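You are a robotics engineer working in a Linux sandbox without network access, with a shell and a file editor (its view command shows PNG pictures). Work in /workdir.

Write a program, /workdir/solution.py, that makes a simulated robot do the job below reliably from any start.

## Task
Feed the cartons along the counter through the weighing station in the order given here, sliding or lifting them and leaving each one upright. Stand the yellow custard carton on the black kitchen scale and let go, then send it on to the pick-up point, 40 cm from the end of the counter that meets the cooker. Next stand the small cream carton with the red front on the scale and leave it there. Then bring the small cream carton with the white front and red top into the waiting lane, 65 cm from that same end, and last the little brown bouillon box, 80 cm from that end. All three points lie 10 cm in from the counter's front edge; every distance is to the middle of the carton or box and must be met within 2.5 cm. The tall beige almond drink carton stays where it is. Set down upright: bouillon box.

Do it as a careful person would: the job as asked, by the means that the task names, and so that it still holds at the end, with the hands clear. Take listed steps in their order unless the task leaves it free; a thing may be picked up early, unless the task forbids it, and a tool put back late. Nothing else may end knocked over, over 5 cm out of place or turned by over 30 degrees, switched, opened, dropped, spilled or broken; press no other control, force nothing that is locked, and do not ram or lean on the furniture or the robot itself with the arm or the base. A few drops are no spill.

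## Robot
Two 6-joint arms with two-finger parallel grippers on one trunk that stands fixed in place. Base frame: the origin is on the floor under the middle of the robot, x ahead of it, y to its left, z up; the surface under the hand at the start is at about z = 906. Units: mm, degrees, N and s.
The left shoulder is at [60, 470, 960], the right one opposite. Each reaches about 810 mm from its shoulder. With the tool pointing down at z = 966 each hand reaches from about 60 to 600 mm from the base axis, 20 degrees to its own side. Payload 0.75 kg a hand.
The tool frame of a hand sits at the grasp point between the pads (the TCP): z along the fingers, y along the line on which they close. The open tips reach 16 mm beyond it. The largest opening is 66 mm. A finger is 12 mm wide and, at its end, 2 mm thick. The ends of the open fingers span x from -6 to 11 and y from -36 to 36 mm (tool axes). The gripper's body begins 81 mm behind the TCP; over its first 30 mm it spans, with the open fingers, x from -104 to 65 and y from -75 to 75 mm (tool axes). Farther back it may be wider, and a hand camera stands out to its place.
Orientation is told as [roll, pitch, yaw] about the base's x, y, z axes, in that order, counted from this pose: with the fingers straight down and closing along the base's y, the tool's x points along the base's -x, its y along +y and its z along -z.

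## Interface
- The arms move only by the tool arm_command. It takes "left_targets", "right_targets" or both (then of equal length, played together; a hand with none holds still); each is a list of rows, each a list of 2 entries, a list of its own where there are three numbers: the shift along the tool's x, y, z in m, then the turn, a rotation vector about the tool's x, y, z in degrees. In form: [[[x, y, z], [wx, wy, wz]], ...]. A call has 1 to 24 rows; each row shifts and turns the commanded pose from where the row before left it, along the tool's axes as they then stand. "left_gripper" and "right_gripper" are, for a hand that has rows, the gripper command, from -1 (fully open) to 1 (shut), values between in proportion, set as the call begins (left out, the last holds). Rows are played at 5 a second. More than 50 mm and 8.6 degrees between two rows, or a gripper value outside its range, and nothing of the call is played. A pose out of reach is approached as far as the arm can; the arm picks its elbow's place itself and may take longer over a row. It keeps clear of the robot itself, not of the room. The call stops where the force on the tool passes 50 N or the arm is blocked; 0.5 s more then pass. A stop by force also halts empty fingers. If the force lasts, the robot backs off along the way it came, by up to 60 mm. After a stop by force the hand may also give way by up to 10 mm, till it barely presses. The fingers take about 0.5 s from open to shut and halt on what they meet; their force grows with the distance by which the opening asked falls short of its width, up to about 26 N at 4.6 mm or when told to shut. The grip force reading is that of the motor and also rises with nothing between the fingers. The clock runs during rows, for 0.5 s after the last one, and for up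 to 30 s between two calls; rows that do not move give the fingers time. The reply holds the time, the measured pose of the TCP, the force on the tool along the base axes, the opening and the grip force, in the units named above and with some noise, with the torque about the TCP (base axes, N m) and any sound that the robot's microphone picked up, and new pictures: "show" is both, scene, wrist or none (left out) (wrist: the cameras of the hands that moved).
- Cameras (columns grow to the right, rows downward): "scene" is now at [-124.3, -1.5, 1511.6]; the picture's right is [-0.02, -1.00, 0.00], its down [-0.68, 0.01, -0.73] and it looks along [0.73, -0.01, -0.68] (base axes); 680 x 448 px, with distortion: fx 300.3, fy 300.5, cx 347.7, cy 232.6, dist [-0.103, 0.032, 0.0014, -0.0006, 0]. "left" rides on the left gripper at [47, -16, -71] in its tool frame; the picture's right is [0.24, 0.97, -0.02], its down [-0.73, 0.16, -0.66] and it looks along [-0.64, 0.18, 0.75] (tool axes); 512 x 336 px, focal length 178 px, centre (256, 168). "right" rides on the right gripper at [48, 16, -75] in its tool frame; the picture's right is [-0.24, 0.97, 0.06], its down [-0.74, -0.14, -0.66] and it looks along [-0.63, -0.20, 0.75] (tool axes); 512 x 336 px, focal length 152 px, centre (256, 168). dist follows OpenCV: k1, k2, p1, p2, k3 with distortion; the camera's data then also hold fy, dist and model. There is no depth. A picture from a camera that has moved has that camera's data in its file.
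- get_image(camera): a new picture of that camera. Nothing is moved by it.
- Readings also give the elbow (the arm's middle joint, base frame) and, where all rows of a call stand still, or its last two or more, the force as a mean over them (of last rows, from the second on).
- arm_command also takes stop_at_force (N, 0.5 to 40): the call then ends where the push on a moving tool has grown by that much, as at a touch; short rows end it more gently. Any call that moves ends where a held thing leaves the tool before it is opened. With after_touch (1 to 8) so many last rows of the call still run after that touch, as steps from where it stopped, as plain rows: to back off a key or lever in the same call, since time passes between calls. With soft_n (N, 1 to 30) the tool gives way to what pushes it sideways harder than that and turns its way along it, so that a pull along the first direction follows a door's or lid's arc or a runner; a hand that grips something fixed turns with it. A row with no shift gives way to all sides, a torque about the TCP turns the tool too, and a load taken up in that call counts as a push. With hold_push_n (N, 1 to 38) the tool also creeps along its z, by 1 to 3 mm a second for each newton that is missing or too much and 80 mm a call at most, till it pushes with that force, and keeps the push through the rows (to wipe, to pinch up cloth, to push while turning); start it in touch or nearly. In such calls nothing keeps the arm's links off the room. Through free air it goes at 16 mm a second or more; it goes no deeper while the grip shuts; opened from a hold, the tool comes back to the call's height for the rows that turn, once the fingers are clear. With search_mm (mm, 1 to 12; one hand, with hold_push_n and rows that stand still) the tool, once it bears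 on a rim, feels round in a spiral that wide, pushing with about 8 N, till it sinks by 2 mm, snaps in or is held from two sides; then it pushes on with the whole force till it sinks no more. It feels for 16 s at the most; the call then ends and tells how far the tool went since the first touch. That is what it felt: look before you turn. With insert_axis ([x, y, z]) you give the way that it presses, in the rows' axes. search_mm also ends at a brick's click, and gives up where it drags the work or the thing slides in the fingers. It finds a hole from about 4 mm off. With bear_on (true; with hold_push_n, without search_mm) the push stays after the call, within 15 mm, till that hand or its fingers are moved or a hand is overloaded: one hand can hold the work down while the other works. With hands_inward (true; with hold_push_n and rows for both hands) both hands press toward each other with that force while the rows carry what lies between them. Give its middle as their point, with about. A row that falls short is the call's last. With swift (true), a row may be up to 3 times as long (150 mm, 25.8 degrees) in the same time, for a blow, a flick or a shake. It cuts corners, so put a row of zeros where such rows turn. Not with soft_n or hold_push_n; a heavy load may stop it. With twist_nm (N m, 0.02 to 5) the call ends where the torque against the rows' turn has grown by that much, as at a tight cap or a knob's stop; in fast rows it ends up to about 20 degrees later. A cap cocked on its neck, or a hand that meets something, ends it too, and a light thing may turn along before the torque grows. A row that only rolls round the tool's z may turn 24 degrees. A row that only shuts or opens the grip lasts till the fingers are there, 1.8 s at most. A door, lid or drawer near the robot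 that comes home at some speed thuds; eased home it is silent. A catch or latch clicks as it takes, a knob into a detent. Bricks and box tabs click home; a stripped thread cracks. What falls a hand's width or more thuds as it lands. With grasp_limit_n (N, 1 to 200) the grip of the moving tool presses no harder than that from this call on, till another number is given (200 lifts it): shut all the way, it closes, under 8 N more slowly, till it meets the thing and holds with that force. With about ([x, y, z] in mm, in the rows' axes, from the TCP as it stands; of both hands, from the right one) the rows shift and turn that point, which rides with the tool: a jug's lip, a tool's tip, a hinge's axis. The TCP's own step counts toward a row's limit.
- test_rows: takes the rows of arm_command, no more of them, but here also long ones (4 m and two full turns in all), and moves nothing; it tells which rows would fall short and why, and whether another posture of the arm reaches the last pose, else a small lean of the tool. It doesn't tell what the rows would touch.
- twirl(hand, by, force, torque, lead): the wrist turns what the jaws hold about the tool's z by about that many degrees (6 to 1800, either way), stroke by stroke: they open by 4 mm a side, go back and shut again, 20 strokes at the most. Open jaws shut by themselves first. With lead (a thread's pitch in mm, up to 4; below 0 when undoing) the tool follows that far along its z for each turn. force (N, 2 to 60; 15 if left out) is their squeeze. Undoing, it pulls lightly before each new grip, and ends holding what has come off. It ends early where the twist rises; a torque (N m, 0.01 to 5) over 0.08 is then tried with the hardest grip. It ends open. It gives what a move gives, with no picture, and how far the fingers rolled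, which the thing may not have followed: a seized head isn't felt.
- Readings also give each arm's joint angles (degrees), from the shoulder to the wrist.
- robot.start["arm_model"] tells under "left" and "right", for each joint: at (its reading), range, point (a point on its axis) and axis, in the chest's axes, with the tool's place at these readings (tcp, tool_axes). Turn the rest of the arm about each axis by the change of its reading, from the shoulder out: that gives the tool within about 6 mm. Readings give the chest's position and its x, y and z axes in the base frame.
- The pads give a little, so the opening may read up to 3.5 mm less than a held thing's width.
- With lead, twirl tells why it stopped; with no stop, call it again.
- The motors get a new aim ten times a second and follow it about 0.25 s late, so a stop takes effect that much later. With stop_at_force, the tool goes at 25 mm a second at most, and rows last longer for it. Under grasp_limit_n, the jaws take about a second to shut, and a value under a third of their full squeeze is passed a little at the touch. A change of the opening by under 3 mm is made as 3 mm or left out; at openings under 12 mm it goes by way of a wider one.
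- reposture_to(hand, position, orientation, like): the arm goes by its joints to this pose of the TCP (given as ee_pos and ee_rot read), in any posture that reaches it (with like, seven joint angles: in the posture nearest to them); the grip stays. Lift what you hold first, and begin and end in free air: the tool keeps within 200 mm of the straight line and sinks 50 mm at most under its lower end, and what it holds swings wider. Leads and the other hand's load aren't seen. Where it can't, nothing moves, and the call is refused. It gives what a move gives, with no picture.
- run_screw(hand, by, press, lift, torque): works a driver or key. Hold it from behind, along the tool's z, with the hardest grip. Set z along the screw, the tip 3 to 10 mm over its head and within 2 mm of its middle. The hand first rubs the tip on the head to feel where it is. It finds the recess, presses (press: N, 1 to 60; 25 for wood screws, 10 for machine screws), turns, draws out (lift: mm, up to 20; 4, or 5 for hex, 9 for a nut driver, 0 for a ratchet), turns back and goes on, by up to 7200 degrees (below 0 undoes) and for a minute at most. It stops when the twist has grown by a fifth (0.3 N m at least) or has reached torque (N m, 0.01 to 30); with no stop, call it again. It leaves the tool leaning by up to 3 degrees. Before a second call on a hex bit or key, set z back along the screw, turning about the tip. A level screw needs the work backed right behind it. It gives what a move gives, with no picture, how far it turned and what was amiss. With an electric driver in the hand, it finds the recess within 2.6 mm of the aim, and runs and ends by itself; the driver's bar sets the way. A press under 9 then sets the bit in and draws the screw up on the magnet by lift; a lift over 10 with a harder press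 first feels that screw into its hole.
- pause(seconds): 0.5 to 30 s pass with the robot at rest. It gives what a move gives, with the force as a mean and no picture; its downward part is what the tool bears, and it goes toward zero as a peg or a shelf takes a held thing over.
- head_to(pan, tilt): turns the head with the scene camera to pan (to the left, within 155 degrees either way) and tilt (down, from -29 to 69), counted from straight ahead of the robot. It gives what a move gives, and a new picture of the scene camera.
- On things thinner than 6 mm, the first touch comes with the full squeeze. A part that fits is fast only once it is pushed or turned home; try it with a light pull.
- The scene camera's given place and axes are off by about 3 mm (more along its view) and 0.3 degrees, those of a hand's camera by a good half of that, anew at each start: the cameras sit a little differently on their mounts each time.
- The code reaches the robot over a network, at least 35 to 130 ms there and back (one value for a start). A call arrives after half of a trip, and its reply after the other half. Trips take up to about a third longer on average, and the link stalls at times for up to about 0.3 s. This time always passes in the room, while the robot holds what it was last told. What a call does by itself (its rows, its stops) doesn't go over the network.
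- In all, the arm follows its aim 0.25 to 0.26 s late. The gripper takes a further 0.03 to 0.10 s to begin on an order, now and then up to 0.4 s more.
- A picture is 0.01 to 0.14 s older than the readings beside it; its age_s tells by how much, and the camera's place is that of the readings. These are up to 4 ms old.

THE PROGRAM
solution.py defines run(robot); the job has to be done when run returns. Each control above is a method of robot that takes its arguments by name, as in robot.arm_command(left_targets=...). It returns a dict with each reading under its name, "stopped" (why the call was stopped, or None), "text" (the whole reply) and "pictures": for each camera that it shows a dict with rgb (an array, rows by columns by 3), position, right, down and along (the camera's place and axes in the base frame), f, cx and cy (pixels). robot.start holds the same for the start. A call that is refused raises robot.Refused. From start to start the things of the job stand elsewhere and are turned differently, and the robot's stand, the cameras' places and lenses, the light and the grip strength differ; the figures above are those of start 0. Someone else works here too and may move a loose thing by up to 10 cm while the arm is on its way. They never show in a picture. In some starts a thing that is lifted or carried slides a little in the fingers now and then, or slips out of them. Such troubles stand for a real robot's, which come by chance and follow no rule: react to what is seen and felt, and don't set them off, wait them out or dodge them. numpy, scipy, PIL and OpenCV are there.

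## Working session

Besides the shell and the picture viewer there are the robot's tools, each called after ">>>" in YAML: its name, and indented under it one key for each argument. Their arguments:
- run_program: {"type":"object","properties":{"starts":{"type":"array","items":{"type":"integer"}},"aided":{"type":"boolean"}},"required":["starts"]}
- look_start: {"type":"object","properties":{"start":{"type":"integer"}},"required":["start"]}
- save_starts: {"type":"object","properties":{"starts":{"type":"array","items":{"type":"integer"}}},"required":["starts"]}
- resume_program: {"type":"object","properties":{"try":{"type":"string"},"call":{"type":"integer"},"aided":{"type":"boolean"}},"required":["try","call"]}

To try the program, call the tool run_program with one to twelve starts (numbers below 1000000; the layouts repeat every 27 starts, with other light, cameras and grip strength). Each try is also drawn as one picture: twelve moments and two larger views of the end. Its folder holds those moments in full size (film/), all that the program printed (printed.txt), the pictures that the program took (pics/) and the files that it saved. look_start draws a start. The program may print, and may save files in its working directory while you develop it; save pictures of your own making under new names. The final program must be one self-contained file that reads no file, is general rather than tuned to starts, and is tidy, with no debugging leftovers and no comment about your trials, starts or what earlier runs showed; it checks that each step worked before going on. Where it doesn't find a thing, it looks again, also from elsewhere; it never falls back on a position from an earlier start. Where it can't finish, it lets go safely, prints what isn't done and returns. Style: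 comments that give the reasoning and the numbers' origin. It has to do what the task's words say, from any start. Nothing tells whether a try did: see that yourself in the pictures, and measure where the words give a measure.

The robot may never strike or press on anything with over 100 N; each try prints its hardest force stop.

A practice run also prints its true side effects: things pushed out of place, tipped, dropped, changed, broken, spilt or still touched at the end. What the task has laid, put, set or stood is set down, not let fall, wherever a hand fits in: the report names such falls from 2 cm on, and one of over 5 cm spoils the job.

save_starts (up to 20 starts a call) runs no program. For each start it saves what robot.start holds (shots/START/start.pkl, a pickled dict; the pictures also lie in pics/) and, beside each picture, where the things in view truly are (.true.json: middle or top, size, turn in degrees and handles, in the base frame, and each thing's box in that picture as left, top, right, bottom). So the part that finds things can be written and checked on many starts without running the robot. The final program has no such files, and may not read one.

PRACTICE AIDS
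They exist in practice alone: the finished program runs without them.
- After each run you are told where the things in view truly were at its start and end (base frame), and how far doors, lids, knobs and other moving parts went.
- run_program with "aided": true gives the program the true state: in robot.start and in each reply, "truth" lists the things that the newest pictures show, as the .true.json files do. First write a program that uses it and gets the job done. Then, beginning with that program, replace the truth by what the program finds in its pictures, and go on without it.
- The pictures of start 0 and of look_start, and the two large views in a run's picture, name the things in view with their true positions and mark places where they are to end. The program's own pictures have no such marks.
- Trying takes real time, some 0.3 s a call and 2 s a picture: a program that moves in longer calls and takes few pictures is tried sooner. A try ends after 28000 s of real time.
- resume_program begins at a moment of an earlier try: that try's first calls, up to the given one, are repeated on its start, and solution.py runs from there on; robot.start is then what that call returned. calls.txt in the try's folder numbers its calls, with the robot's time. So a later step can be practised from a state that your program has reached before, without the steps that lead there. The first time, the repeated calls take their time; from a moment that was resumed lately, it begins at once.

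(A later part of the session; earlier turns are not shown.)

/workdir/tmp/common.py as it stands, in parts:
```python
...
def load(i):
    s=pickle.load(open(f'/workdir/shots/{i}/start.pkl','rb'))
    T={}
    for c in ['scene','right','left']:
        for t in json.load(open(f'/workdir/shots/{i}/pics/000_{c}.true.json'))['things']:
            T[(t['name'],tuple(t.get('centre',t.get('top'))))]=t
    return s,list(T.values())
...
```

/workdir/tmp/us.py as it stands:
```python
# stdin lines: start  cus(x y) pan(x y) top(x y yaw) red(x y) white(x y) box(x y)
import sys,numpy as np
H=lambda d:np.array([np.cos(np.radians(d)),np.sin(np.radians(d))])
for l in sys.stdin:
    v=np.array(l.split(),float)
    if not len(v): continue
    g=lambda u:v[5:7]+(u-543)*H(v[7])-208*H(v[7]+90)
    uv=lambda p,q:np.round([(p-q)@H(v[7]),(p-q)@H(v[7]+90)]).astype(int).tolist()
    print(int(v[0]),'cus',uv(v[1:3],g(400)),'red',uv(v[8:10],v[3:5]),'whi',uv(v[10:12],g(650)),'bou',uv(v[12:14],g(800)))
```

```bash
cd /workdir && grep -v settle runs/038_start56/trace.txt | cut -c1-210; grep -v settle runs/038_start346/trace.txt | cut -c1-210 | head -24; python3 tmp/us.py <<E
344 409 111 634 -6 627 -8 -83 624 -14 434 -138 448 -284
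346 456 -29 702 -120 679 -147 -84 697 -122 480 -276 493 -423
56 404 106 693 78 632 -15 -84 684 85 433 -147 445 -296
E
grep "r73[0-9] .*foot 93[12]" runs/038_start56/tilt.txt
```

```text
  6 search 1 sca[460 361   0 278] cus[626 345   0  88] red[751 330   0 110] whi[871 291   0  56] bou[933 187   0  95] ble[857 479   0   0] alm[668 560   0  88] 8s
 17 calib right 5 level 912.8 [ 0.2 -0.3  0.4 -0.5 -2.6  1.8] [ 0.4  0.7  0.4 -0.1  0.1  0. ] [ 0.5 -0.7  5.6  0.3 -0.  -0.1]
 17 search 5 sca[458 360   0 277] cus[622 345   0  89] red[748 329   0 112] whi[866 290   0  55] bou[928 186   0  96] ble[854 476   0   5] alm[667 564   0  89] 91s
 18 PLAN custa right tilt 70 az [16. 19.] via [644 260] goal [485 175   0] lift 14.0 17s
 21   recheck
 21   recheck
 27  pick True gap 25.3 41 0.73 [-0.6  0.7  0.1  4.9]
 28   recheck
 45   recheck
 45 PLAN custa left tilt 70 az [-23. -31.] via [437 221] goal [450 367  18] lift 14.0 10s
 58 calib left 5 level 912.8 [-0.9 -0.1  0.   1.9 -1.7 -2.6] [ 0.9 -0.6  0.2 -0.1 -0.  -0. ] [ 0.5 -0.7  5.6  0.3 -0.  -0.1]
 61   recheck
 61   recheck
 67  pick True gap 25.3 48 0.8 [-0.5 -0.4 -0.4 -4.7]
 68   recheck
 82   recheck
 82   recheck cus[ 5 15 -1]
 82 PLAN custa left tilt 70 az [-15. -31.] via [450 367] goal [450 367  18] lift 14.0 11s
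 85   recheck
 85   recheck
 91  pick True gap 26.2 49 0.84 [-1.6  0.1  0.5  3. ]
 92   recheck
108   recheck
108   recheck cus[5 7 0]
108 DELIVERED custa the scale 19.3
108 PLAN custa left tilt 70 az [-46. -68.] via [400 100] goal [400 100   0] lift 14.0 28s
111   recheck
111   recheck
117  pick True gap 25.7 48 0.83 [ 1.   0.3 -0.5 -1.7]
118   recheck
141   recheck cus[-7  1 -4]
141 DELIVERED custa 400 10.8
141 PLAN red-f right tilt 60 az [ 7. 22.] via [550 175] goal [550 175   0] lift 14.0 10s
146   recheck cus[ 3 -4  3]
146   recheck
152  pick True gap 26.2 32 0.59 [-3.7  0.9  1.9 -0.4]
153   recheck
168   recheck
168 PLAN red-f left tilt 70 az [-26. -31.] via [454 271] goal [450 367  18] lift 14.0 8s
174   recheck
174   recheck
180  pick True gap 26.2 37 0.66 [ 0.8  0.   0.5 -2.7]
181   recheck
197   recheck
197   recheck
197 DELIVERED red-f the scale 15.6
197 PLAN white right tilt 42 az [13. 41.] via [650 100] goal [650 100   0] lift 14.0 0s
203   recheck
203   recheck
209  pick True gap 26.0 29 0.53 [-1.  -0.   1.   0.2]
210   recheck
227   recheck
227 DELIVERED white 650 4.8
227 PLAN bouil right tilt 50 az [96. 71.] via [800 100] goal [800 100   0] lift 14.0 0s
231   recheck
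231   recheck
236  pick True gap 23.5
237   recheck
244   recheck bou[ 0 -4  2]
244 DELIVERED bouil 800 7.2
247   recheck
247 REVIEW [6.5, 15.6, 4.8, 7.2] sca[458 360   0 277] cus[399  94   0  37] red[448 367  18 118] whi[652  96   0  84] bou[804  94   0  69] ble[854 476   0   5] alm[667 564   0  89] corner [279.9 495.3 912.8] -84
  5 search 1 sca[519 322   0 263] cus[689 256   0  85] red[822 231   0 110] whi[906 201   0 121] bou[980 126   0  94] ble[985 440   0 -12] alm[707 493   0  57] 7s
 16 calib right 5 level 915.8 [-0.5 -0.3  0.2  1.8  0.2 -0.2] [ 0.4  0.7  0.9 -0.1 -0.  -0. ] [-0.9  1.  -2.  -0.  -0.  -0. ]
 16 search 5 sca[515 319   0 264] cus[683 254   0  88] red[815 228   0 111] whi[897 197   0 120] bou[970 124   0  96] ble[976 432   0  16] alm[702 489   0  55] 98s
 17 PLAN custa right tilt 70 az [-5. 29.] via [524 324] goal [524 324  18] lift 14.0 3s
 20   recheck red[0 3 1]
 20   recheck
 26  pick True gap 25.2 50 0.88 [-2.7  0.7  0.2 -2.3]
 27   recheck
 41   recheck
 41   recheck
 41 DELIVERED custa the scale 13.2
 41 PLAN custa right tilt 70 az [21. 26.] via [525 276] goal [400 100   0] lift 14.0 11s
 44   recheck
 44   recheck
 49  pick False gap 35.5 48 0.83 [-4.4  1.6  1.4  2.1]
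 53   recheck
 53   recheck
 53 PLAN custa right tilt 70 az [22. 26.] via [524 274] goal [400 100   0] lift 14.0 9s
 56   recheck
 56   recheck
 62  pick True gap 25.5 51 0.85 [ 0.5  0.1  1.3 -0.1]
 63   recheck
 78   recheck
 78 DELIVERED custa 400 5.0
344 cus [-2, 6] red [7, -11] whi [-1, 1] bou [-5, -3]
346 cus [2, -1] red [1, -5] whi [0, -3] bou [-2, -6]
56 cus [-1, -6] red [-8, -8] whi [3, -4] bou [3, -7]
207.1 l cus r734 tilt 1 foot 932 c [679.0, 87.0, 999.0] gap 25.3 pan [[693.0, 78.0, 932.0]]
256.4 l cus r732 tilt 2 foot 931 c [684.0, 88.0, 999.0] gap 26.2 pan [[693.0, 78.0, 932.0]]
438.2 l lig r733 tilt 0 foot 932 c [685.0, 84.0, 998.0] gap 26.2 pan []
```

```bash
cd /workdir && python3 - <<'E'
import pickle,numpy as np
np.set_printoptions(precision=1,suppress=True,linewidth=200)
L=pickle.load(open('runs/038_start56/log.pkl','rb'));n=-1
for name,k,r in L:
    if name!='note':
        n+=1
        if 75<n<94 or 103<n<112:
            c=[t for t in r.get('truth',[]) if 'custard' in t['name']]
            print(n,name[:5],k.get('camera',k.get('left_gripper','')),np.array(r['left_ee_pos']),np.array(r['left_ee_rot']),r['left_finger_gap'],*( (c[0]['centre'],c[0]['yaw']) if c and name=='get_image' else ()))
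    elif k=='look' and (75<n<94 or 103<n<112): print('     places',r['places']['custard carton'])
E
```

```text
Traceback (most recent call last):
  File "<stdin>", line 9, in <module>
KeyError: 'left_ee_pos'
```

```bash
cd /workdir && python3 - <<'E'
import pickle,numpy as np
np.set_printoptions(precision=1,suppress=True,linewidth=200)
L=pickle.load(open('runs/038_start56/log.pkl','rb'));n=-1
for name,k,r in L:
    if name!='note':
        n+=1
        if 75<n<94 or 103<n<112:
            c=[t for t in r.get('truth',[]) if 'custard' in t['name']]
            if name=='get_image': print(n,k['camera'],*( (c[0]['centre'],c[0]['yaw']) if c else ()))
            else: print(n,k.get('left_gripper',''),np.array(r['left_ee_pos']),np.array(r['left_ee_rot']),r['left_finger_gap'])
    elif k=='look' and n in(81,84,87,92,107,110): print('     places',r['places']['custard carton'],r['places']['scale'])
E
ls runs/038_start56/pics | grep left.png | tr '\n' ' '
```

```text
76 left [679.0, 84.0, 1020.0] -101.0
77  [ 679.7   81.  1063.2] [ -1.9 -68.4 -29.8] 25.3
78 left [679.0, 87.0, 999.0] -101.0
79 -1 [ 680.3   82.6 1061.7] [ -2.  -68.3 -29.4] 65.3
80  [ 594.3  136.8 1114.6] [ -0.4 -55.6 -30.8] 65.3
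81 left [687.0, 100.0, 998.0] -102.0
     places [689.4  85.8 930.8  78.4] [684.3  75.  912.8 277.1]
82 scene [687.0, 100.0, 998.0] -102.0
83  [ 591.4  127.5 1133.2] [ -0.5 -58.1 -12.8] 65.3
84 left [687.0, 100.0, 998.0] -102.0
     places [694.9 101.2 930.8  77.3] [684.3  75.  912.8 277.1]
85 scene [687.0, 100.0, 998.0] -102.0
86  [ 651.   107.  1085.6] [  0.1 -64.9 -14. ] 65.3
87 left [687.0, 100.0, 998.0] -102.0
     places [694.9 101.2 930.8  77.3] [684.3  75.  912.8 277.1]
88  [ 680.4   99.3 1071.3] [ -0.3 -69.1 -13.8] 65.3
89  [ 684.6   98.6 1066.2] [ -0.5 -69.3 -13.5] 65.3
90 1 [ 685.5   97.7 1068. ] [ -1.4 -69.7 -12.6] 26.9
91 1 [ 685.5   97.7 1068. ] [ -1.4 -69.7 -12.6] 26.2
92 scene [687.0, 100.0, 998.0] -102.0
     places [693.3 100.6 930.8  77. ] [684.3  75.  912.8 277.1]
93  [ 657.3  116.  1068.7] [ -0.7 -69.9 -13.3] 26.2
104 left [684.0, 88.0, 999.0] -116.0
105 -1 [ 678.2   80.2 1060.4] [ -1.1 -67.9 -30.5] 66.0
106  [ 597.1  137.8 1119.9] [ -0.3 -56.9 -30. ] 66.0
107 left [686.0, 93.0, 998.0] -118.0
     places [688.6  86.9 930.8  61. ] [684.3  75.  912.8 277.1]
108 scene [686.0, 93.0, 998.0] -118.0
109  [ 612.2  163.7 1123.6] [ -1.6 -55.9 -44.6] 66.0
110 left [686.0, 93.0, 998.0] -118.0
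     places [693.2  94.4 930.8  61.4] [684.3  75.  912.8 277.1]
111 scene [686.0, 93.0, 998.0] -118.0
000_left.png 063_left.png 065_left.png 068_left.png 070_left.png 072_left.png 075_left.png 078_left.png 086_left.png 088_left.png 090_left.png 092_left.png 095_left.png 098_left.png 102_left.png 105_left.png 113_left.png 115_left.png 117_left.png 120_left.png 122_left.png 124_left.png 127_left.png 131_left.png 134_left.png 141_left.png 143_left.png 145_left.png 147_left.png 149_left.png 152_left.png 154_left.png 156_left.png 158_left.png 160_left.png 163_left.png 197_left.png 200_left.png 207_left.png 209_left.png 211_left.png 213_left.png 215_left.png 217_left.png 220_left.png 
```

```bash
cd /workdir && ls && cat build.sh && wc -l src/*.py && ls runs 2>/dev/null | tail -5
```

```text
__pycache__
build.sh
data
pics
runs
shots
solution.py
src
src_bak_0912
start0
tmp
#!/bin/bash
# usage: build.sh part... ; joins the parts into solution.py
cd /workdir/src; cat "$@" > ../solution.py; python3 -m py_compile ../solution.py
  437 src/a_core.py
   46 src/b_calib.py
  288 src/c_see.py
  225 src/d_plan.py
  428 src/e_job.py
   42 src/t1.py
   83 src/t2.py
   19 src/y_drop.py
   26 src/y_shift.py
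   12 src/y_tilt.py
   54 src/z_dev.py
 1660 total
036_start344
037_start344
038_start344
038_start346
038_start56
```

```bash
cd /workdir && cat src/a_core.py
```

```text
"""Feeds the cartons along the counter through the weighing station.

The arms are soft and their readings are some degrees off, which makes centimetres at the fingers. So the program
first calibrates cameras and arm on the counter's speckled granite, which both the head and the hands can see. It
finds the counter's front edge and end, and finds each thing by comparing a painted model of it with the pictures.

Each step is then a loop: plan a move, look again from close by, grip, carry low, set down, let go, and look where
the thing stands. The loop ends only when the thing is seen at its goal, so a missed grip, a slip or a thing that
someone has moved all lead to a new move from what is seen.

Units are mm, degrees and N, in the robot's base frame.
"""

import itertools
from contextlib import suppress

import cv2
import numpy as np
from scipy.optimize import least_squares, minimize
from scipy.spatial.transform import Rotation

UP = np.array([0.0, 0.0, 1.0])
FINGERS_DOWN = np.diag([-1.0, 1.0, -1.0])   # the tool's axes at roll = pitch = yaw = 0


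class Trouble(Exception):
    """A step did not work; the text says why."""


class Stop(Trouble):
    """The robot ended a move early: at a force, or as a held thing left the hand."""


def turn(vector):
    """The rotation matrix of a rotation vector in radians."""
    return cv2.Rodrigues(np.asarray(vector, float))[0]


def turn_between(a, b):
    """The rotation vector, in base axes, that takes the axes a to the axes b."""
    return Rotation.from_matrix(b @ a.T).as_rotvec()


def heading(degrees):
    """The level unit vector in that direction."""
    angle = np.radians(degrees)
    return np.stack([np.cos(angle), np.sin(angle), np.zeros_like(angle)], -1)


def bearing(vector):
    """The direction of a vector, seen from above."""
    return np.degrees(np.arctan2(vector[..., 1], vector[..., 0]))


def wrap(degrees):
    return (degrees + 180) % 360 - 180


def ramp(values, low, high):
    """0 at low and 1 at high, with a straight slope between them."""
    return np.clip((values - low) / (high - low), 0, 1)


def block(xs, ys, zs):
    """The points of a grid."""
    return np.array([[x, y, z] for x in xs for y in ys for z in zs], float)


def tool_axes(pose):
    """A pose is [x, y, z, azimuth, tilt]: the fingers close level, and point along the azimuth,
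    raised by the tilt from straight down. The hand's camera is then on the near, lower side."""
    ahead, tilt = heading(pose[..., 3]), np.radians(pose[..., 4:])
    return np.stack([-np.cos(tilt) * ahead - np.sin(tilt) * UP, heading(pose[..., 3] + 90),
                     np.sin(tilt) * ahead - np.cos(tilt) * UP], -1)


# ---------------------------------------------------------------- cameras

class Camera:
    """A picture and the place from which it was taken; the columns of axes are right, down, along."""

    def __init__(self, picture, position=None, axes=None):
        self.picture = picture
        self.position = np.array(picture["position"], float) if position is None else position
        if axes is None:
            axes = Rotation.from_matrix(np.array([picture[k] for k in ("right", "down", "along")]).T).as_matrix()
        self.axes = axes
        self.focal = np.array([picture["f"], picture.get("fy", picture["f"])])
        self.middle = np.array([picture["cx"], picture["cy"]])
        self.lens = np.array(picture.get("dist", np.zeros(5)), float)
        self.size = picture["rgb"].shape[1::-1]

    def nudged(self, error):
        """The same camera, shifted (mm) and turned (degrees) along its own axes."""
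        return Camera(self.picture, self.position + self.axes @ error[:3], self.axes @ turn(np.radians(error[3:])))

    def project(self, points):
        """Pixels of points; those behind the camera land far outside the picture."""
        local = (points - self.position) @ self.axes
        flat = np.clip(local[..., :2] / np.maximum(local[..., 2:], 1e-3), -50, 50)
        if self.lens.any():
            k1, k2, p1, p2, k3 = self.lens
            x, y = flat[..., 0], flat[..., 1]
            r2 = np.minimum(x * x + y * y, 3.0)   # the lens polynomial only holds inside the picture
            gain = 1 + r2 * (k1 + r2 * (k2 + r2 * k3))
            flat = np.stack([x * gain + 2 * p1 * x * y + p2 * (r2 + 2 * x * x),
                             y * gain + 2 * p2 * x * y + p1 * (r2 + 2 * y * y)], -1)
        return np.where(local[..., 2:] > 1, flat * self.focal + self.middle, -1e4)

    def onto_level(self, pixels, z):
        """Where the pixels' rays meet the level plane at height z."""
        flat = (np.asarray(pixels, float) - self.middle) / self.focal
        if self.lens.any():
            flat = cv2.undistortPointsIter(flat.reshape(-1, 1, 2), np.eye(3), self.lens, None, None,
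                                           (cv2.TERM_CRITERIA_COUNT, 12, 0)).reshape(flat.shape)
        rays = np.concatenate([flat, np.ones_like(flat[..., :1])], -1) @ self.axes.T
        return self.position + rays * (z - self.position[2]) / rays[..., 2:]

    def sample(self, image, points):
        """An image of this camera, read at a 2-D array of points; zero outside the picture."""
        pixels = self.project(points).astype(np.float32)
        return cv2.remap(image, pixels[..., 0], pixels[..., 1], cv2.INTER_LINEAR)


# ---------------------------------------------------------------- arms

class Arm:
    """One arm. Its true joint angles are the readings plus offsets, which the cameras find."""

    JOINTS = [0, 1, 3, 4, 5, 6]   # the model's third entry is a joint that this arm doesn't have

    def __init__(self, robot, side):
        self.robot, self.side = robot, side
        self.outward = 1 if side == "left" else -1   # the sense of a swing away from the other arm
        model = robot.start["arm_model"][side]
        chest = np.array(robot.start["chest position"])
        self.at = np.array(model["at"])[self.JOINTS]
        self.points = np.array(model["point"])[self.JOINTS] + chest
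        self.hinges = np.array(model["axis"])[self.JOINTS]
        self.hinges /= np.linalg.norm(self.hinges, axis=1, keepdims=True)
        self.tcp = np.array(model["tcp"]) + chest
        self.axes = Rotation.from_matrix(np.array(model["tool_axes"]).T).as_matrix()
        self.shoulder = self.points[1]
        self.upper, self.fore, self.hand = (np.linalg.norm(a - b) for a, b in (
            (self.points[1], self.points[2]), (self.points[2], self.points[4]), (self.points[4], self.tcp)))
        self.offsets = np.zeros(6)
        self.mount_error = np.zeros(6)
        self.load = 0.0              # the weight in the hand, N
        self.strength = 17200.0      # the moment that the shoulder can surely raise, N mm; see `spare`
        self.sense = np.zeros(6)     # which way each joint moved last
        self.read(robot.start)
        self.aim = self.q.copy()
        self.sag = -self.lead(self.q)   # how far the joints hang behind their aims, beyond what `lead` expects
        tcp, axes = self.forward(self.q)[:2]
        camera = Camera(robot.start["pictures"][side])
        self.mount = axes.T @ (camera.position - tcp), axes.T @ camera.axes

    def forward(self, q):
        """The TCP, the tool's axes, and each joint's place and axis at the joint angles q."""
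        rotation, shift = np.eye(3), np.zeros(3)
        places, hinges = np.empty((6, 3)), np.empty((6, 3))
        for j, angle in enumerate(np.radians(q - self.at)):
            places[j], hinges[j] = rotation @ self.points[j] + shift, rotation @ self.hinges[j]
            rotation = rotation @ turn(self.hinges[j] * angle)
            shift = places[j] - rotation @ self.points[j]
        return rotation @ self.tcp + shift, rotation @ self.axes, places, hinges

    def inverse(self, tcp, axes, q):
        """The joint angles near q that give this pose (damped Newton steps)."""
        for _ in range(20):
            now, now_axes, places, hinges = self.forward(q)
            miss = np.r_[tcp - now, self.hand * turn_between(now_axes, axes)]
            if np.abs(miss).max() < 0.03:   # well under the 0.1 mm to which poses are read
                break
            jacobian = np.hstack([np.cross(hinges, now - places), self.hand * hinges]).T
            q = q + np.degrees(np.linalg.solve(jacobian.T @ jacobian + 50 * np.eye(6), jacobian.T @ miss))
        return q

    def read(self, reply):
        # The tool's pose is told more finely than the joint angles, so the angles are taken from it.
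        axes = Rotation.from_euler("xyz", reply[self.side + "_ee_rot"], degrees=True).as_matrix() @ FINGERS_DOWN
        self.q = self.inverse(np.array(reply[self.side + "_ee_pos"]), axes,
                              np.array(reply[self.side + "_joint angles"])[self.JOINTS])
        self.gap = reply[self.side + "_finger_gap"]

    def pose(self):
        """Where the hand truly is, as far as the calibration knows."""
        tcp, axes = self.forward(self.q + self.offsets)[:2]
        azimuth = bearing(axes[:, 1]) - 90
        return np.r_[tcp, wrap(azimuth), np.degrees(np.arctan2(axes[:, 2] @ heading(azimuth), -axes[2, 2]))]

    def camera(self, picture, q):
        """The hand's camera as it truly stood when the joints read q."""
        tcp, axes = self.forward(q + self.offsets)[:2]
        return Camera(picture, tcp + axes @ self.mount[0], axes @ self.mount[1]).nudged(self.mount_error)

    def reach(self, point):
        """The level distance of a point from the shoulder."""
        return np.linalg.norm(point[..., :2] - self.shoulder[:2], axis=-1)

    def nearer(self, point, by):
        """The point, moved level towards the shoulder."""
        return np.r_[point[:3] - by * heading(bearing(point[:3] - self.shoulder)), point[3:]]

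    def strain(self, poses):
        """How awkward each pose is for the arm, elbow up: 0 is easy, infinite is out of the question."""
        hand = tool_axes(poses)[..., 2]
        out = poses[..., :3] - self.hand * hand - self.shoulder   # from the shoulder to the wrist
        span, level = np.linalg.norm(out, axis=-1), np.linalg.norm(out[..., :2], axis=-1)
        slope = np.arctan2(out[..., 2], level) - np.arccos(   # of the forearm, by the law of cosines
            np.clip((self.fore ** 2 + span ** 2 - self.upper ** 2) / (2 * self.fore * span), -1, 1))
        outward = (hand * heading(bearing(out))).sum(-1)
        bend = np.degrees(np.arccos(np.clip(outward * np.cos(slope) + hand[..., 2] * np.sin(slope), -1, 1)))
        downward = outward * np.sin(slope) - hand[..., 2] * np.cos(slope)
        twist = np.abs(wrap(poses[..., 3] - bearing(out)))
        slack = self.upper + self.fore - span
        # The arm keeps off its singular postures (stretched, folded, wrist over the shoulder, wrist straight) and
        # off the wrist's limits in the arm model (126 degrees of bend, 175 of roll). It never bends far upward.
        fine = (slack > 14) & (span > 200) & (level > 110) & (bend > 13) & (bend < 120) & (twist < 150)
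        # Over the last 75 mm of the stretch, the joints' friction reads as an ever larger force on the tool.
        cost = (np.maximum(75 - slack, 0) / 20) ** 2 + (np.maximum(26 - bend, 0) / 14) ** 2 + (twist / 110) ** 2
        return np.where(fine & (downward > -0.3 * np.sin(np.radians(bend))), cost, np.inf)

    def spare(self, poses, load):
        """How many mm farther out the shoulder could still rise with this load, as it must to draw it in; beyond
        that it only holds. The arm's own weight counts as 18 N, and the wrist's reach as much as that of the TCP.
        A full carton is close to the payload, and can stall the shoulder from about 70 cm on."""
        wrist = poses[..., :3] - self.hand * tool_axes(poses)[..., 2]
        return self.strength / (18 + load) - (self.reach(wrist) + self.hand + self.reach(poses)) / 2

    def paced(self, poses):
        """The same path, with more rows where the load is drawn in. Only the shoulder's spare strength speeds it
        up, by about a fourteenth of the spare mm a row; asked for more, it falls behind and the load sinks."""
        spare = self.spare(poses, self.load)
        rows = np.maximum(np.diff(spare) / np.maximum(spare[:-1] / 14, 1.5), 1).round().astype(int)
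        return np.vstack([poses[:1]] + [np.linspace(a, b, n + 1)[1:] for a, b, n in zip(poses, poses[1:], rows)])

    def lead(self, q):
        """How far each aim has to be ahead of its joint, in degrees. The soft joints hang down under the arm and
        its load, and stick by a friction that grows with both. The figures are this make of arm's lag of reading
        behind aim, joint by joint: in degrees, degrees per m of lever, and degrees per N m of load. They need
        only be roughly right, as `send` measures the rest after every call."""
        tcp, _, places, hinges = self.forward(q)
        lever = np.cross(tcp - places, hinges)[:, 2] / 1000
        hang = lever * (np.array([0, 2.4, 0, 0, 0, 0]) + self.load * np.array([0, 0.2, 0.08, 0.5, 0.5, 0]))
        friction = np.array([0.1, 0.35, 0.32, 0.15, 0.22, 0.15]) + np.abs(lever) * (
            np.array([0, 1.0, 0, 0, 0, 0]) + self.load * np.array([0, 0.025, 0.08, 0, 0, 0]))
        return self.sense * friction - hang

    def send(self, aims, **options):
        """Plays joint aims as rows, and learns from the readings how far the joints hang behind."""
        tcp, axes = self.forward(self.aim)[:2]
        rows = []
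        for aim in aims:
            next_tcp, next_axes = self.forward(aim)[:2]
            rows.append([(axes.T @ (next_tcp - tcp) / 1000).tolist(),
                         np.degrees(axes.T @ turn_between(axes, next_axes)).tolist()])
            tcp, axes = next_tcp, next_axes
        reply = self.robot.arm_command(**{self.side + "_targets": rows}, **options)
        self.read(reply)
        if reply["stopped"] or "out of reach" in reply["text"]:
            self.aim = self.q.copy()   # either sets the commanded pose to the one that was reached
            raise Stop(reply["stopped"] or "a pose was out of reach")
        self.aim = aims[-1]
        # The limit keeps the aim from winding up against something that the hand touches.
        self.sag = np.clip(self.aim - self.q - self.lead(self.q), -2.5, 2.5)
        return reply

    def follow(self, poses):
        """Moves through the true poses, one a row; 20 go into a call, which leaves room for rows that are split."""
        for part in np.array_split(poses, 1 + (len(poses) - 1) // 20):
            q, aims = self.q + self.offsets, [self.aim]
            for pose in part:
                step = self.inverse(pose[:3], tool_axes(pose), q) - q
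                q = q + step
                self.sense = np.clip(self.sense + step / 0.15, -1, 1)   # a tiny step doesn't flip the whole friction
                aims += self.steps(aims[-1], q - self.offsets + self.sag + self.lead(q))
            for k in range(1, len(aims), 23):   # a call has 24 rows; the last lets the arm catch up
                self.send(aims[k:k + 23] + aims[k:k + 23][-1:])

    def steps(self, a, b):
        """The aims that lead from a to b within the limits of a row, 50 mm and 8.6 degrees."""
        for count in itertools.count(1):
            aims = np.linspace(a, b, count + 1)
            poses = [self.forward(aim) for aim in aims]
            if all(np.linalg.norm(p[0] - n[0]) < 49 and np.linalg.norm(turn_between(p[1], n[1])) < np.radians(8.4)
                   for p, n in zip(poses, poses[1:])):
                return list(aims[1:])

    def line(self, goal, step=15.0):
        """Goes straight to a pose, with `step` mm a row at the most, starting and ending gently."""
        start = self.pose()
        change = np.r_[goal[:3] - start[:3], wrap(goal[3] - start[3]), goal[4] - start[4]]
        # The ease peaks at 1.5 times the mean speed, and a degree swings the wrist's housing by about 5 mm.
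        count = int(1.5 * max(np.linalg.norm(change[:3]), 5 * np.abs(change[3:]).max()) / step) + 1
        share = np.arange(1, count + 1) / count
        self.follow(start + np.outer(share ** 2 * (3 - 2 * share), change))

    def eased(self, pose):
        """With a load, the pose is moved up to 5 mm in or out so that the shoulder need not turn: it sticks most."""
        if not self.load:
            return pose
        q = self.q + self.offsets
        turns = [self.inverse(self.nearer(pose, by)[:3], tool_axes(pose), q)[1] - q[1] for by in (5, -5)]
        return self.nearer(pose, np.interp(0, turns, (5, -5)))

    def settle(self, goal, beside, height, tries=4):
        """Corrects what friction leaves, until the hand is within so many mm of the goal; tells whether it is."""
        for left in range(tries, -1, -1):
            miss = (self.pose() - self.eased(goal))[:3]
            there = np.hypot(*miss[:2]) <= beside and abs(miss[2]) <= height
            if there or not left:
                return there
            self.follow([self.eased(goal)])

    def arc(self, start, goal):
        """Poses from start to goal that swing the wrist round the shoulder instead of across it."""
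        ends = []
        for pose in (start, goal):
            out = pose[:3] - self.hand * tool_axes(pose)[:, 2] - self.shoulder
            ends.append(np.array([np.hypot(*out[:2]), bearing(out), pose[2], wrap(pose[3] - bearing(out)), pose[4]]))
        change = np.abs(ends[1] - ends[0])
        length = max(change[0], change[2]) + np.radians(change[1]) * (max(ends[0][0], ends[1][0]) + 100)
        count = int(max(length / 40, (change[1] + change[3]) / 7, change[4] / 6)) + 1   # a fifth under a row's limits
        return np.array([self.polar(*step) for step in np.linspace(*ends, count + 1)[1:]])

    def polar(self, radius, swing, z, twist=0.0, tilt=0.0):
        """The pose with the wrist at that radius and bearing from the shoulder, and the TCP at that height."""
        tcp = self.shoulder + radius * heading(swing) + self.hand * np.sin(np.radians(tilt)) * heading(swing + twist)
        return np.array([tcp[0], tcp[1], z, swing + twist, tilt])

    def grip(self, value, force=200):
        """Opens or shuts the fingers on the spot; the ground bears whatever stands between them."""
        self.load = 0.0
        aims = self.steps(self.aim, self.q + self.sag + self.lead(self.q))
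        # Under a force limit the jaws take about a second, so six rows stand still.
        self.send(aims + aims[-1:] * 6, **{self.side + "_gripper": value}, grasp_limit_n=force)

    def holds(self):
        """Whether the opening is that of a cap (27 mm) or the box (24 mm); the pads give by up to 3.5 mm."""
        return 19 < self.gap < 30

    def solids(self):
        """Convex pieces that enclose the arm, for masking it out of pictures; the radii are those of its links."""
        tcp, axes, places, _ = self.forward(self.q + self.offsets)
        cube = block(*[(-1, 1)] * 3)
        links = [np.vstack([a + cube * radius, b + cube * radius]) for a, b, radius in (
            (places[0], places[1], 60), (places[1], places[2], 55), (places[2], places[4], 38),
            (places[4], places[5], 32))]
        return links + [tcp + piece @ axes.T for piece in self.gripper()]

    def gripper(self):
        """The two tapering fingers, their rail, the body behind it and the camera, as convex pieces in the tool's
        frame: the measures in the robot's description, with a few mm to spare."""
        half = self.gap / 2
        fingers = [np.vstack([block((-7, 8), (s * half, s * (half + 3)), (17,)),
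                              block((-27, 30), (s * half, s * (half + 26)), (-42, -81))]) for s in (-1, 1)]
        return fingers + [block((-32, 32), (-78, 78), (-75, -112)), block((-106, 0), (-25, 25), (-75, -135)),
                          self.mount[0] + block(*[(-12, 12)] * 3)]


def outline(camera, solids):
    """A mask of the pixels that the convex solids cover; parts behind the camera are cut off."""
    mask = np.zeros(camera.size[::-1], np.uint8)
    for solid in solids:
        pairs = solid[:, None, None] + (solid[None] - solid[:, None])[:, :, None] * np.linspace(0, 1, 8)[:, None]
        points = pairs.reshape(-1, 3)
        points = points[(points - camera.position) @ camera.axes[:, 2] > 3]
        if len(points):
            cv2.fillConvexPoly(mask, cv2.convexHull(camera.project(points).round().astype(np.int32)), 1)
    return mask


# ---------------------------------------------------------------- the granite as a calibration target

GRAIN = 2.0    # mm a cell of the counter's top view, about one pixel of the scene camera
PATCH = 10     # half the side of a compared patch, in cells: 42 mm hold enough speckles to be told apart


def top_view(camera, image, corner, shape, z):
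    """An image laid onto the level z, cell [i, j] at corner + GRAIN * (i, j)."""
    i, j = (np.mgrid[:2 * shape[0], :2 * shape[1]] - 0.5) * GRAIN / 2
    fine = camera.sample(image, np.stack([corner[0] + i, corner[1] + j, np.full(i.shape, z)], -1))
    return cv2.resize(fine, shape[::-1], interpolation=cv2.INTER_AREA)


def log_grey(camera):
    """Brightness on a scale where light and shade only add a constant; the 15 tames the grain in the dark."""
    return np.log(cv2.cvtColor(camera.picture["rgb"], cv2.COLOR_RGB2GRAY).astype(np.float32) + 15)


def speckle(camera, corner, shape, z, blur):
    """The granite's pattern, free of the light on it: whatever is coarser than 6 cells is taken off."""
    view = top_view(camera, log_grey(camera), corner, shape, z)
    return cv2.GaussianBlur(view, (0, 0), blur) - cv2.GaussianBlur(view, (0, 0), 6)


def match_granite(scene, scene_clear, hand, hand_clear, z, reach):
    """Pixels of a scene and a hand picture that show the same spots of the counter, or None.
    Patches are sought up to `reach` cells away, then nearer, each time from a better camera."""
    shape = (400, 400)   # 80 cm square, round a point a little ahead of the hand
    corner = hand.position[:2] + 120 * heading(bearing(hand.axes[:, 2]))[:2] - GRAIN * shape[0] / 2
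    wanted = speckle(scene, corner, shape, z, 0.5)
    usable = top_view(scene, scene_clear, corner, shape, z) > 0.99
    error = np.zeros(6)
    for seek in (reach, 8, 4):
        camera = hand.nudged(error)
        seen = speckle(camera, corner, shape, z, 1.2)
        clear = (top_view(camera, hand_clear, corner, shape, z) > 0.99) & usable
        clear = cv2.erode(clear.astype(np.uint8), np.ones((2 * PATCH + 1,) * 2))
        wide = PATCH + seek
        spots, pixels = [], []
        for i, j in wide + 8 * np.argwhere(clear[wide:-wide:8, wide:-wide:8]):
            spot = np.r_[corner + GRAIN * np.array([i, j]), z]
            if np.linalg.norm(spot - camera.position) > 450:   # farther off the hand's pixels are too coarse
                continue
            fit = cv2.matchTemplate(wanted[i - wide:i + wide + 1, j - wide:j + wide + 1],
                                    seen[i - PATCH:i + PATCH + 1, j - PATCH:j + PATCH + 1], cv2.TM_CCOEFF_NORMED)
            _, best, _, (b, a) = cv2.minMaxLoc(fit)
            # A clear peak inside the searched square counts; a parabola places it between the cells.
            if best > 0.55 and 0 < a < 2 * seek and 0 < b < 2 * seek:
                peak = [k - seek + (low - high) / (2 * (low + high - 2 * best) - 1e-9) for k, low, high in (
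                    (a, fit[a - 1, b], fit[a + 1, b]), (b, fit[a, b - 1], fit[a, b + 1]))]
                spots.append(spot + GRAIN * np.r_[peak, 0])
                pixels.append(camera.project(spot))
        if len(spots) < 15:   # too few to fix the camera's six unknowns and outvote wrong matches
            return None
        spots, pixels = np.array(spots), np.array(pixels)
        for tolerance in (8, 3, 1):   # pixels; wrong matches lose their weight step by step
            error = least_squares(lambda e: np.r_[(hand.nudged(e).project(spots) - pixels).ravel(), e[:3] / 10],
                                  error, loss="cauchy", f_scale=tolerance).x
    # Chance matches don't agree on one camera to within a pixel. Every view gives 40 spots, so all weigh the same.
    good = np.flatnonzero(np.linalg.norm(hand.nudged(error).project(spots) - pixels, axis=1) < 1.0)
    if len(good) < max(40, 0.6 * len(spots)):
        return None
    good = good[np.linspace(0, len(good) - 1, 40).astype(int)]
    return scene.project(spots[good]), pixels[good]
```

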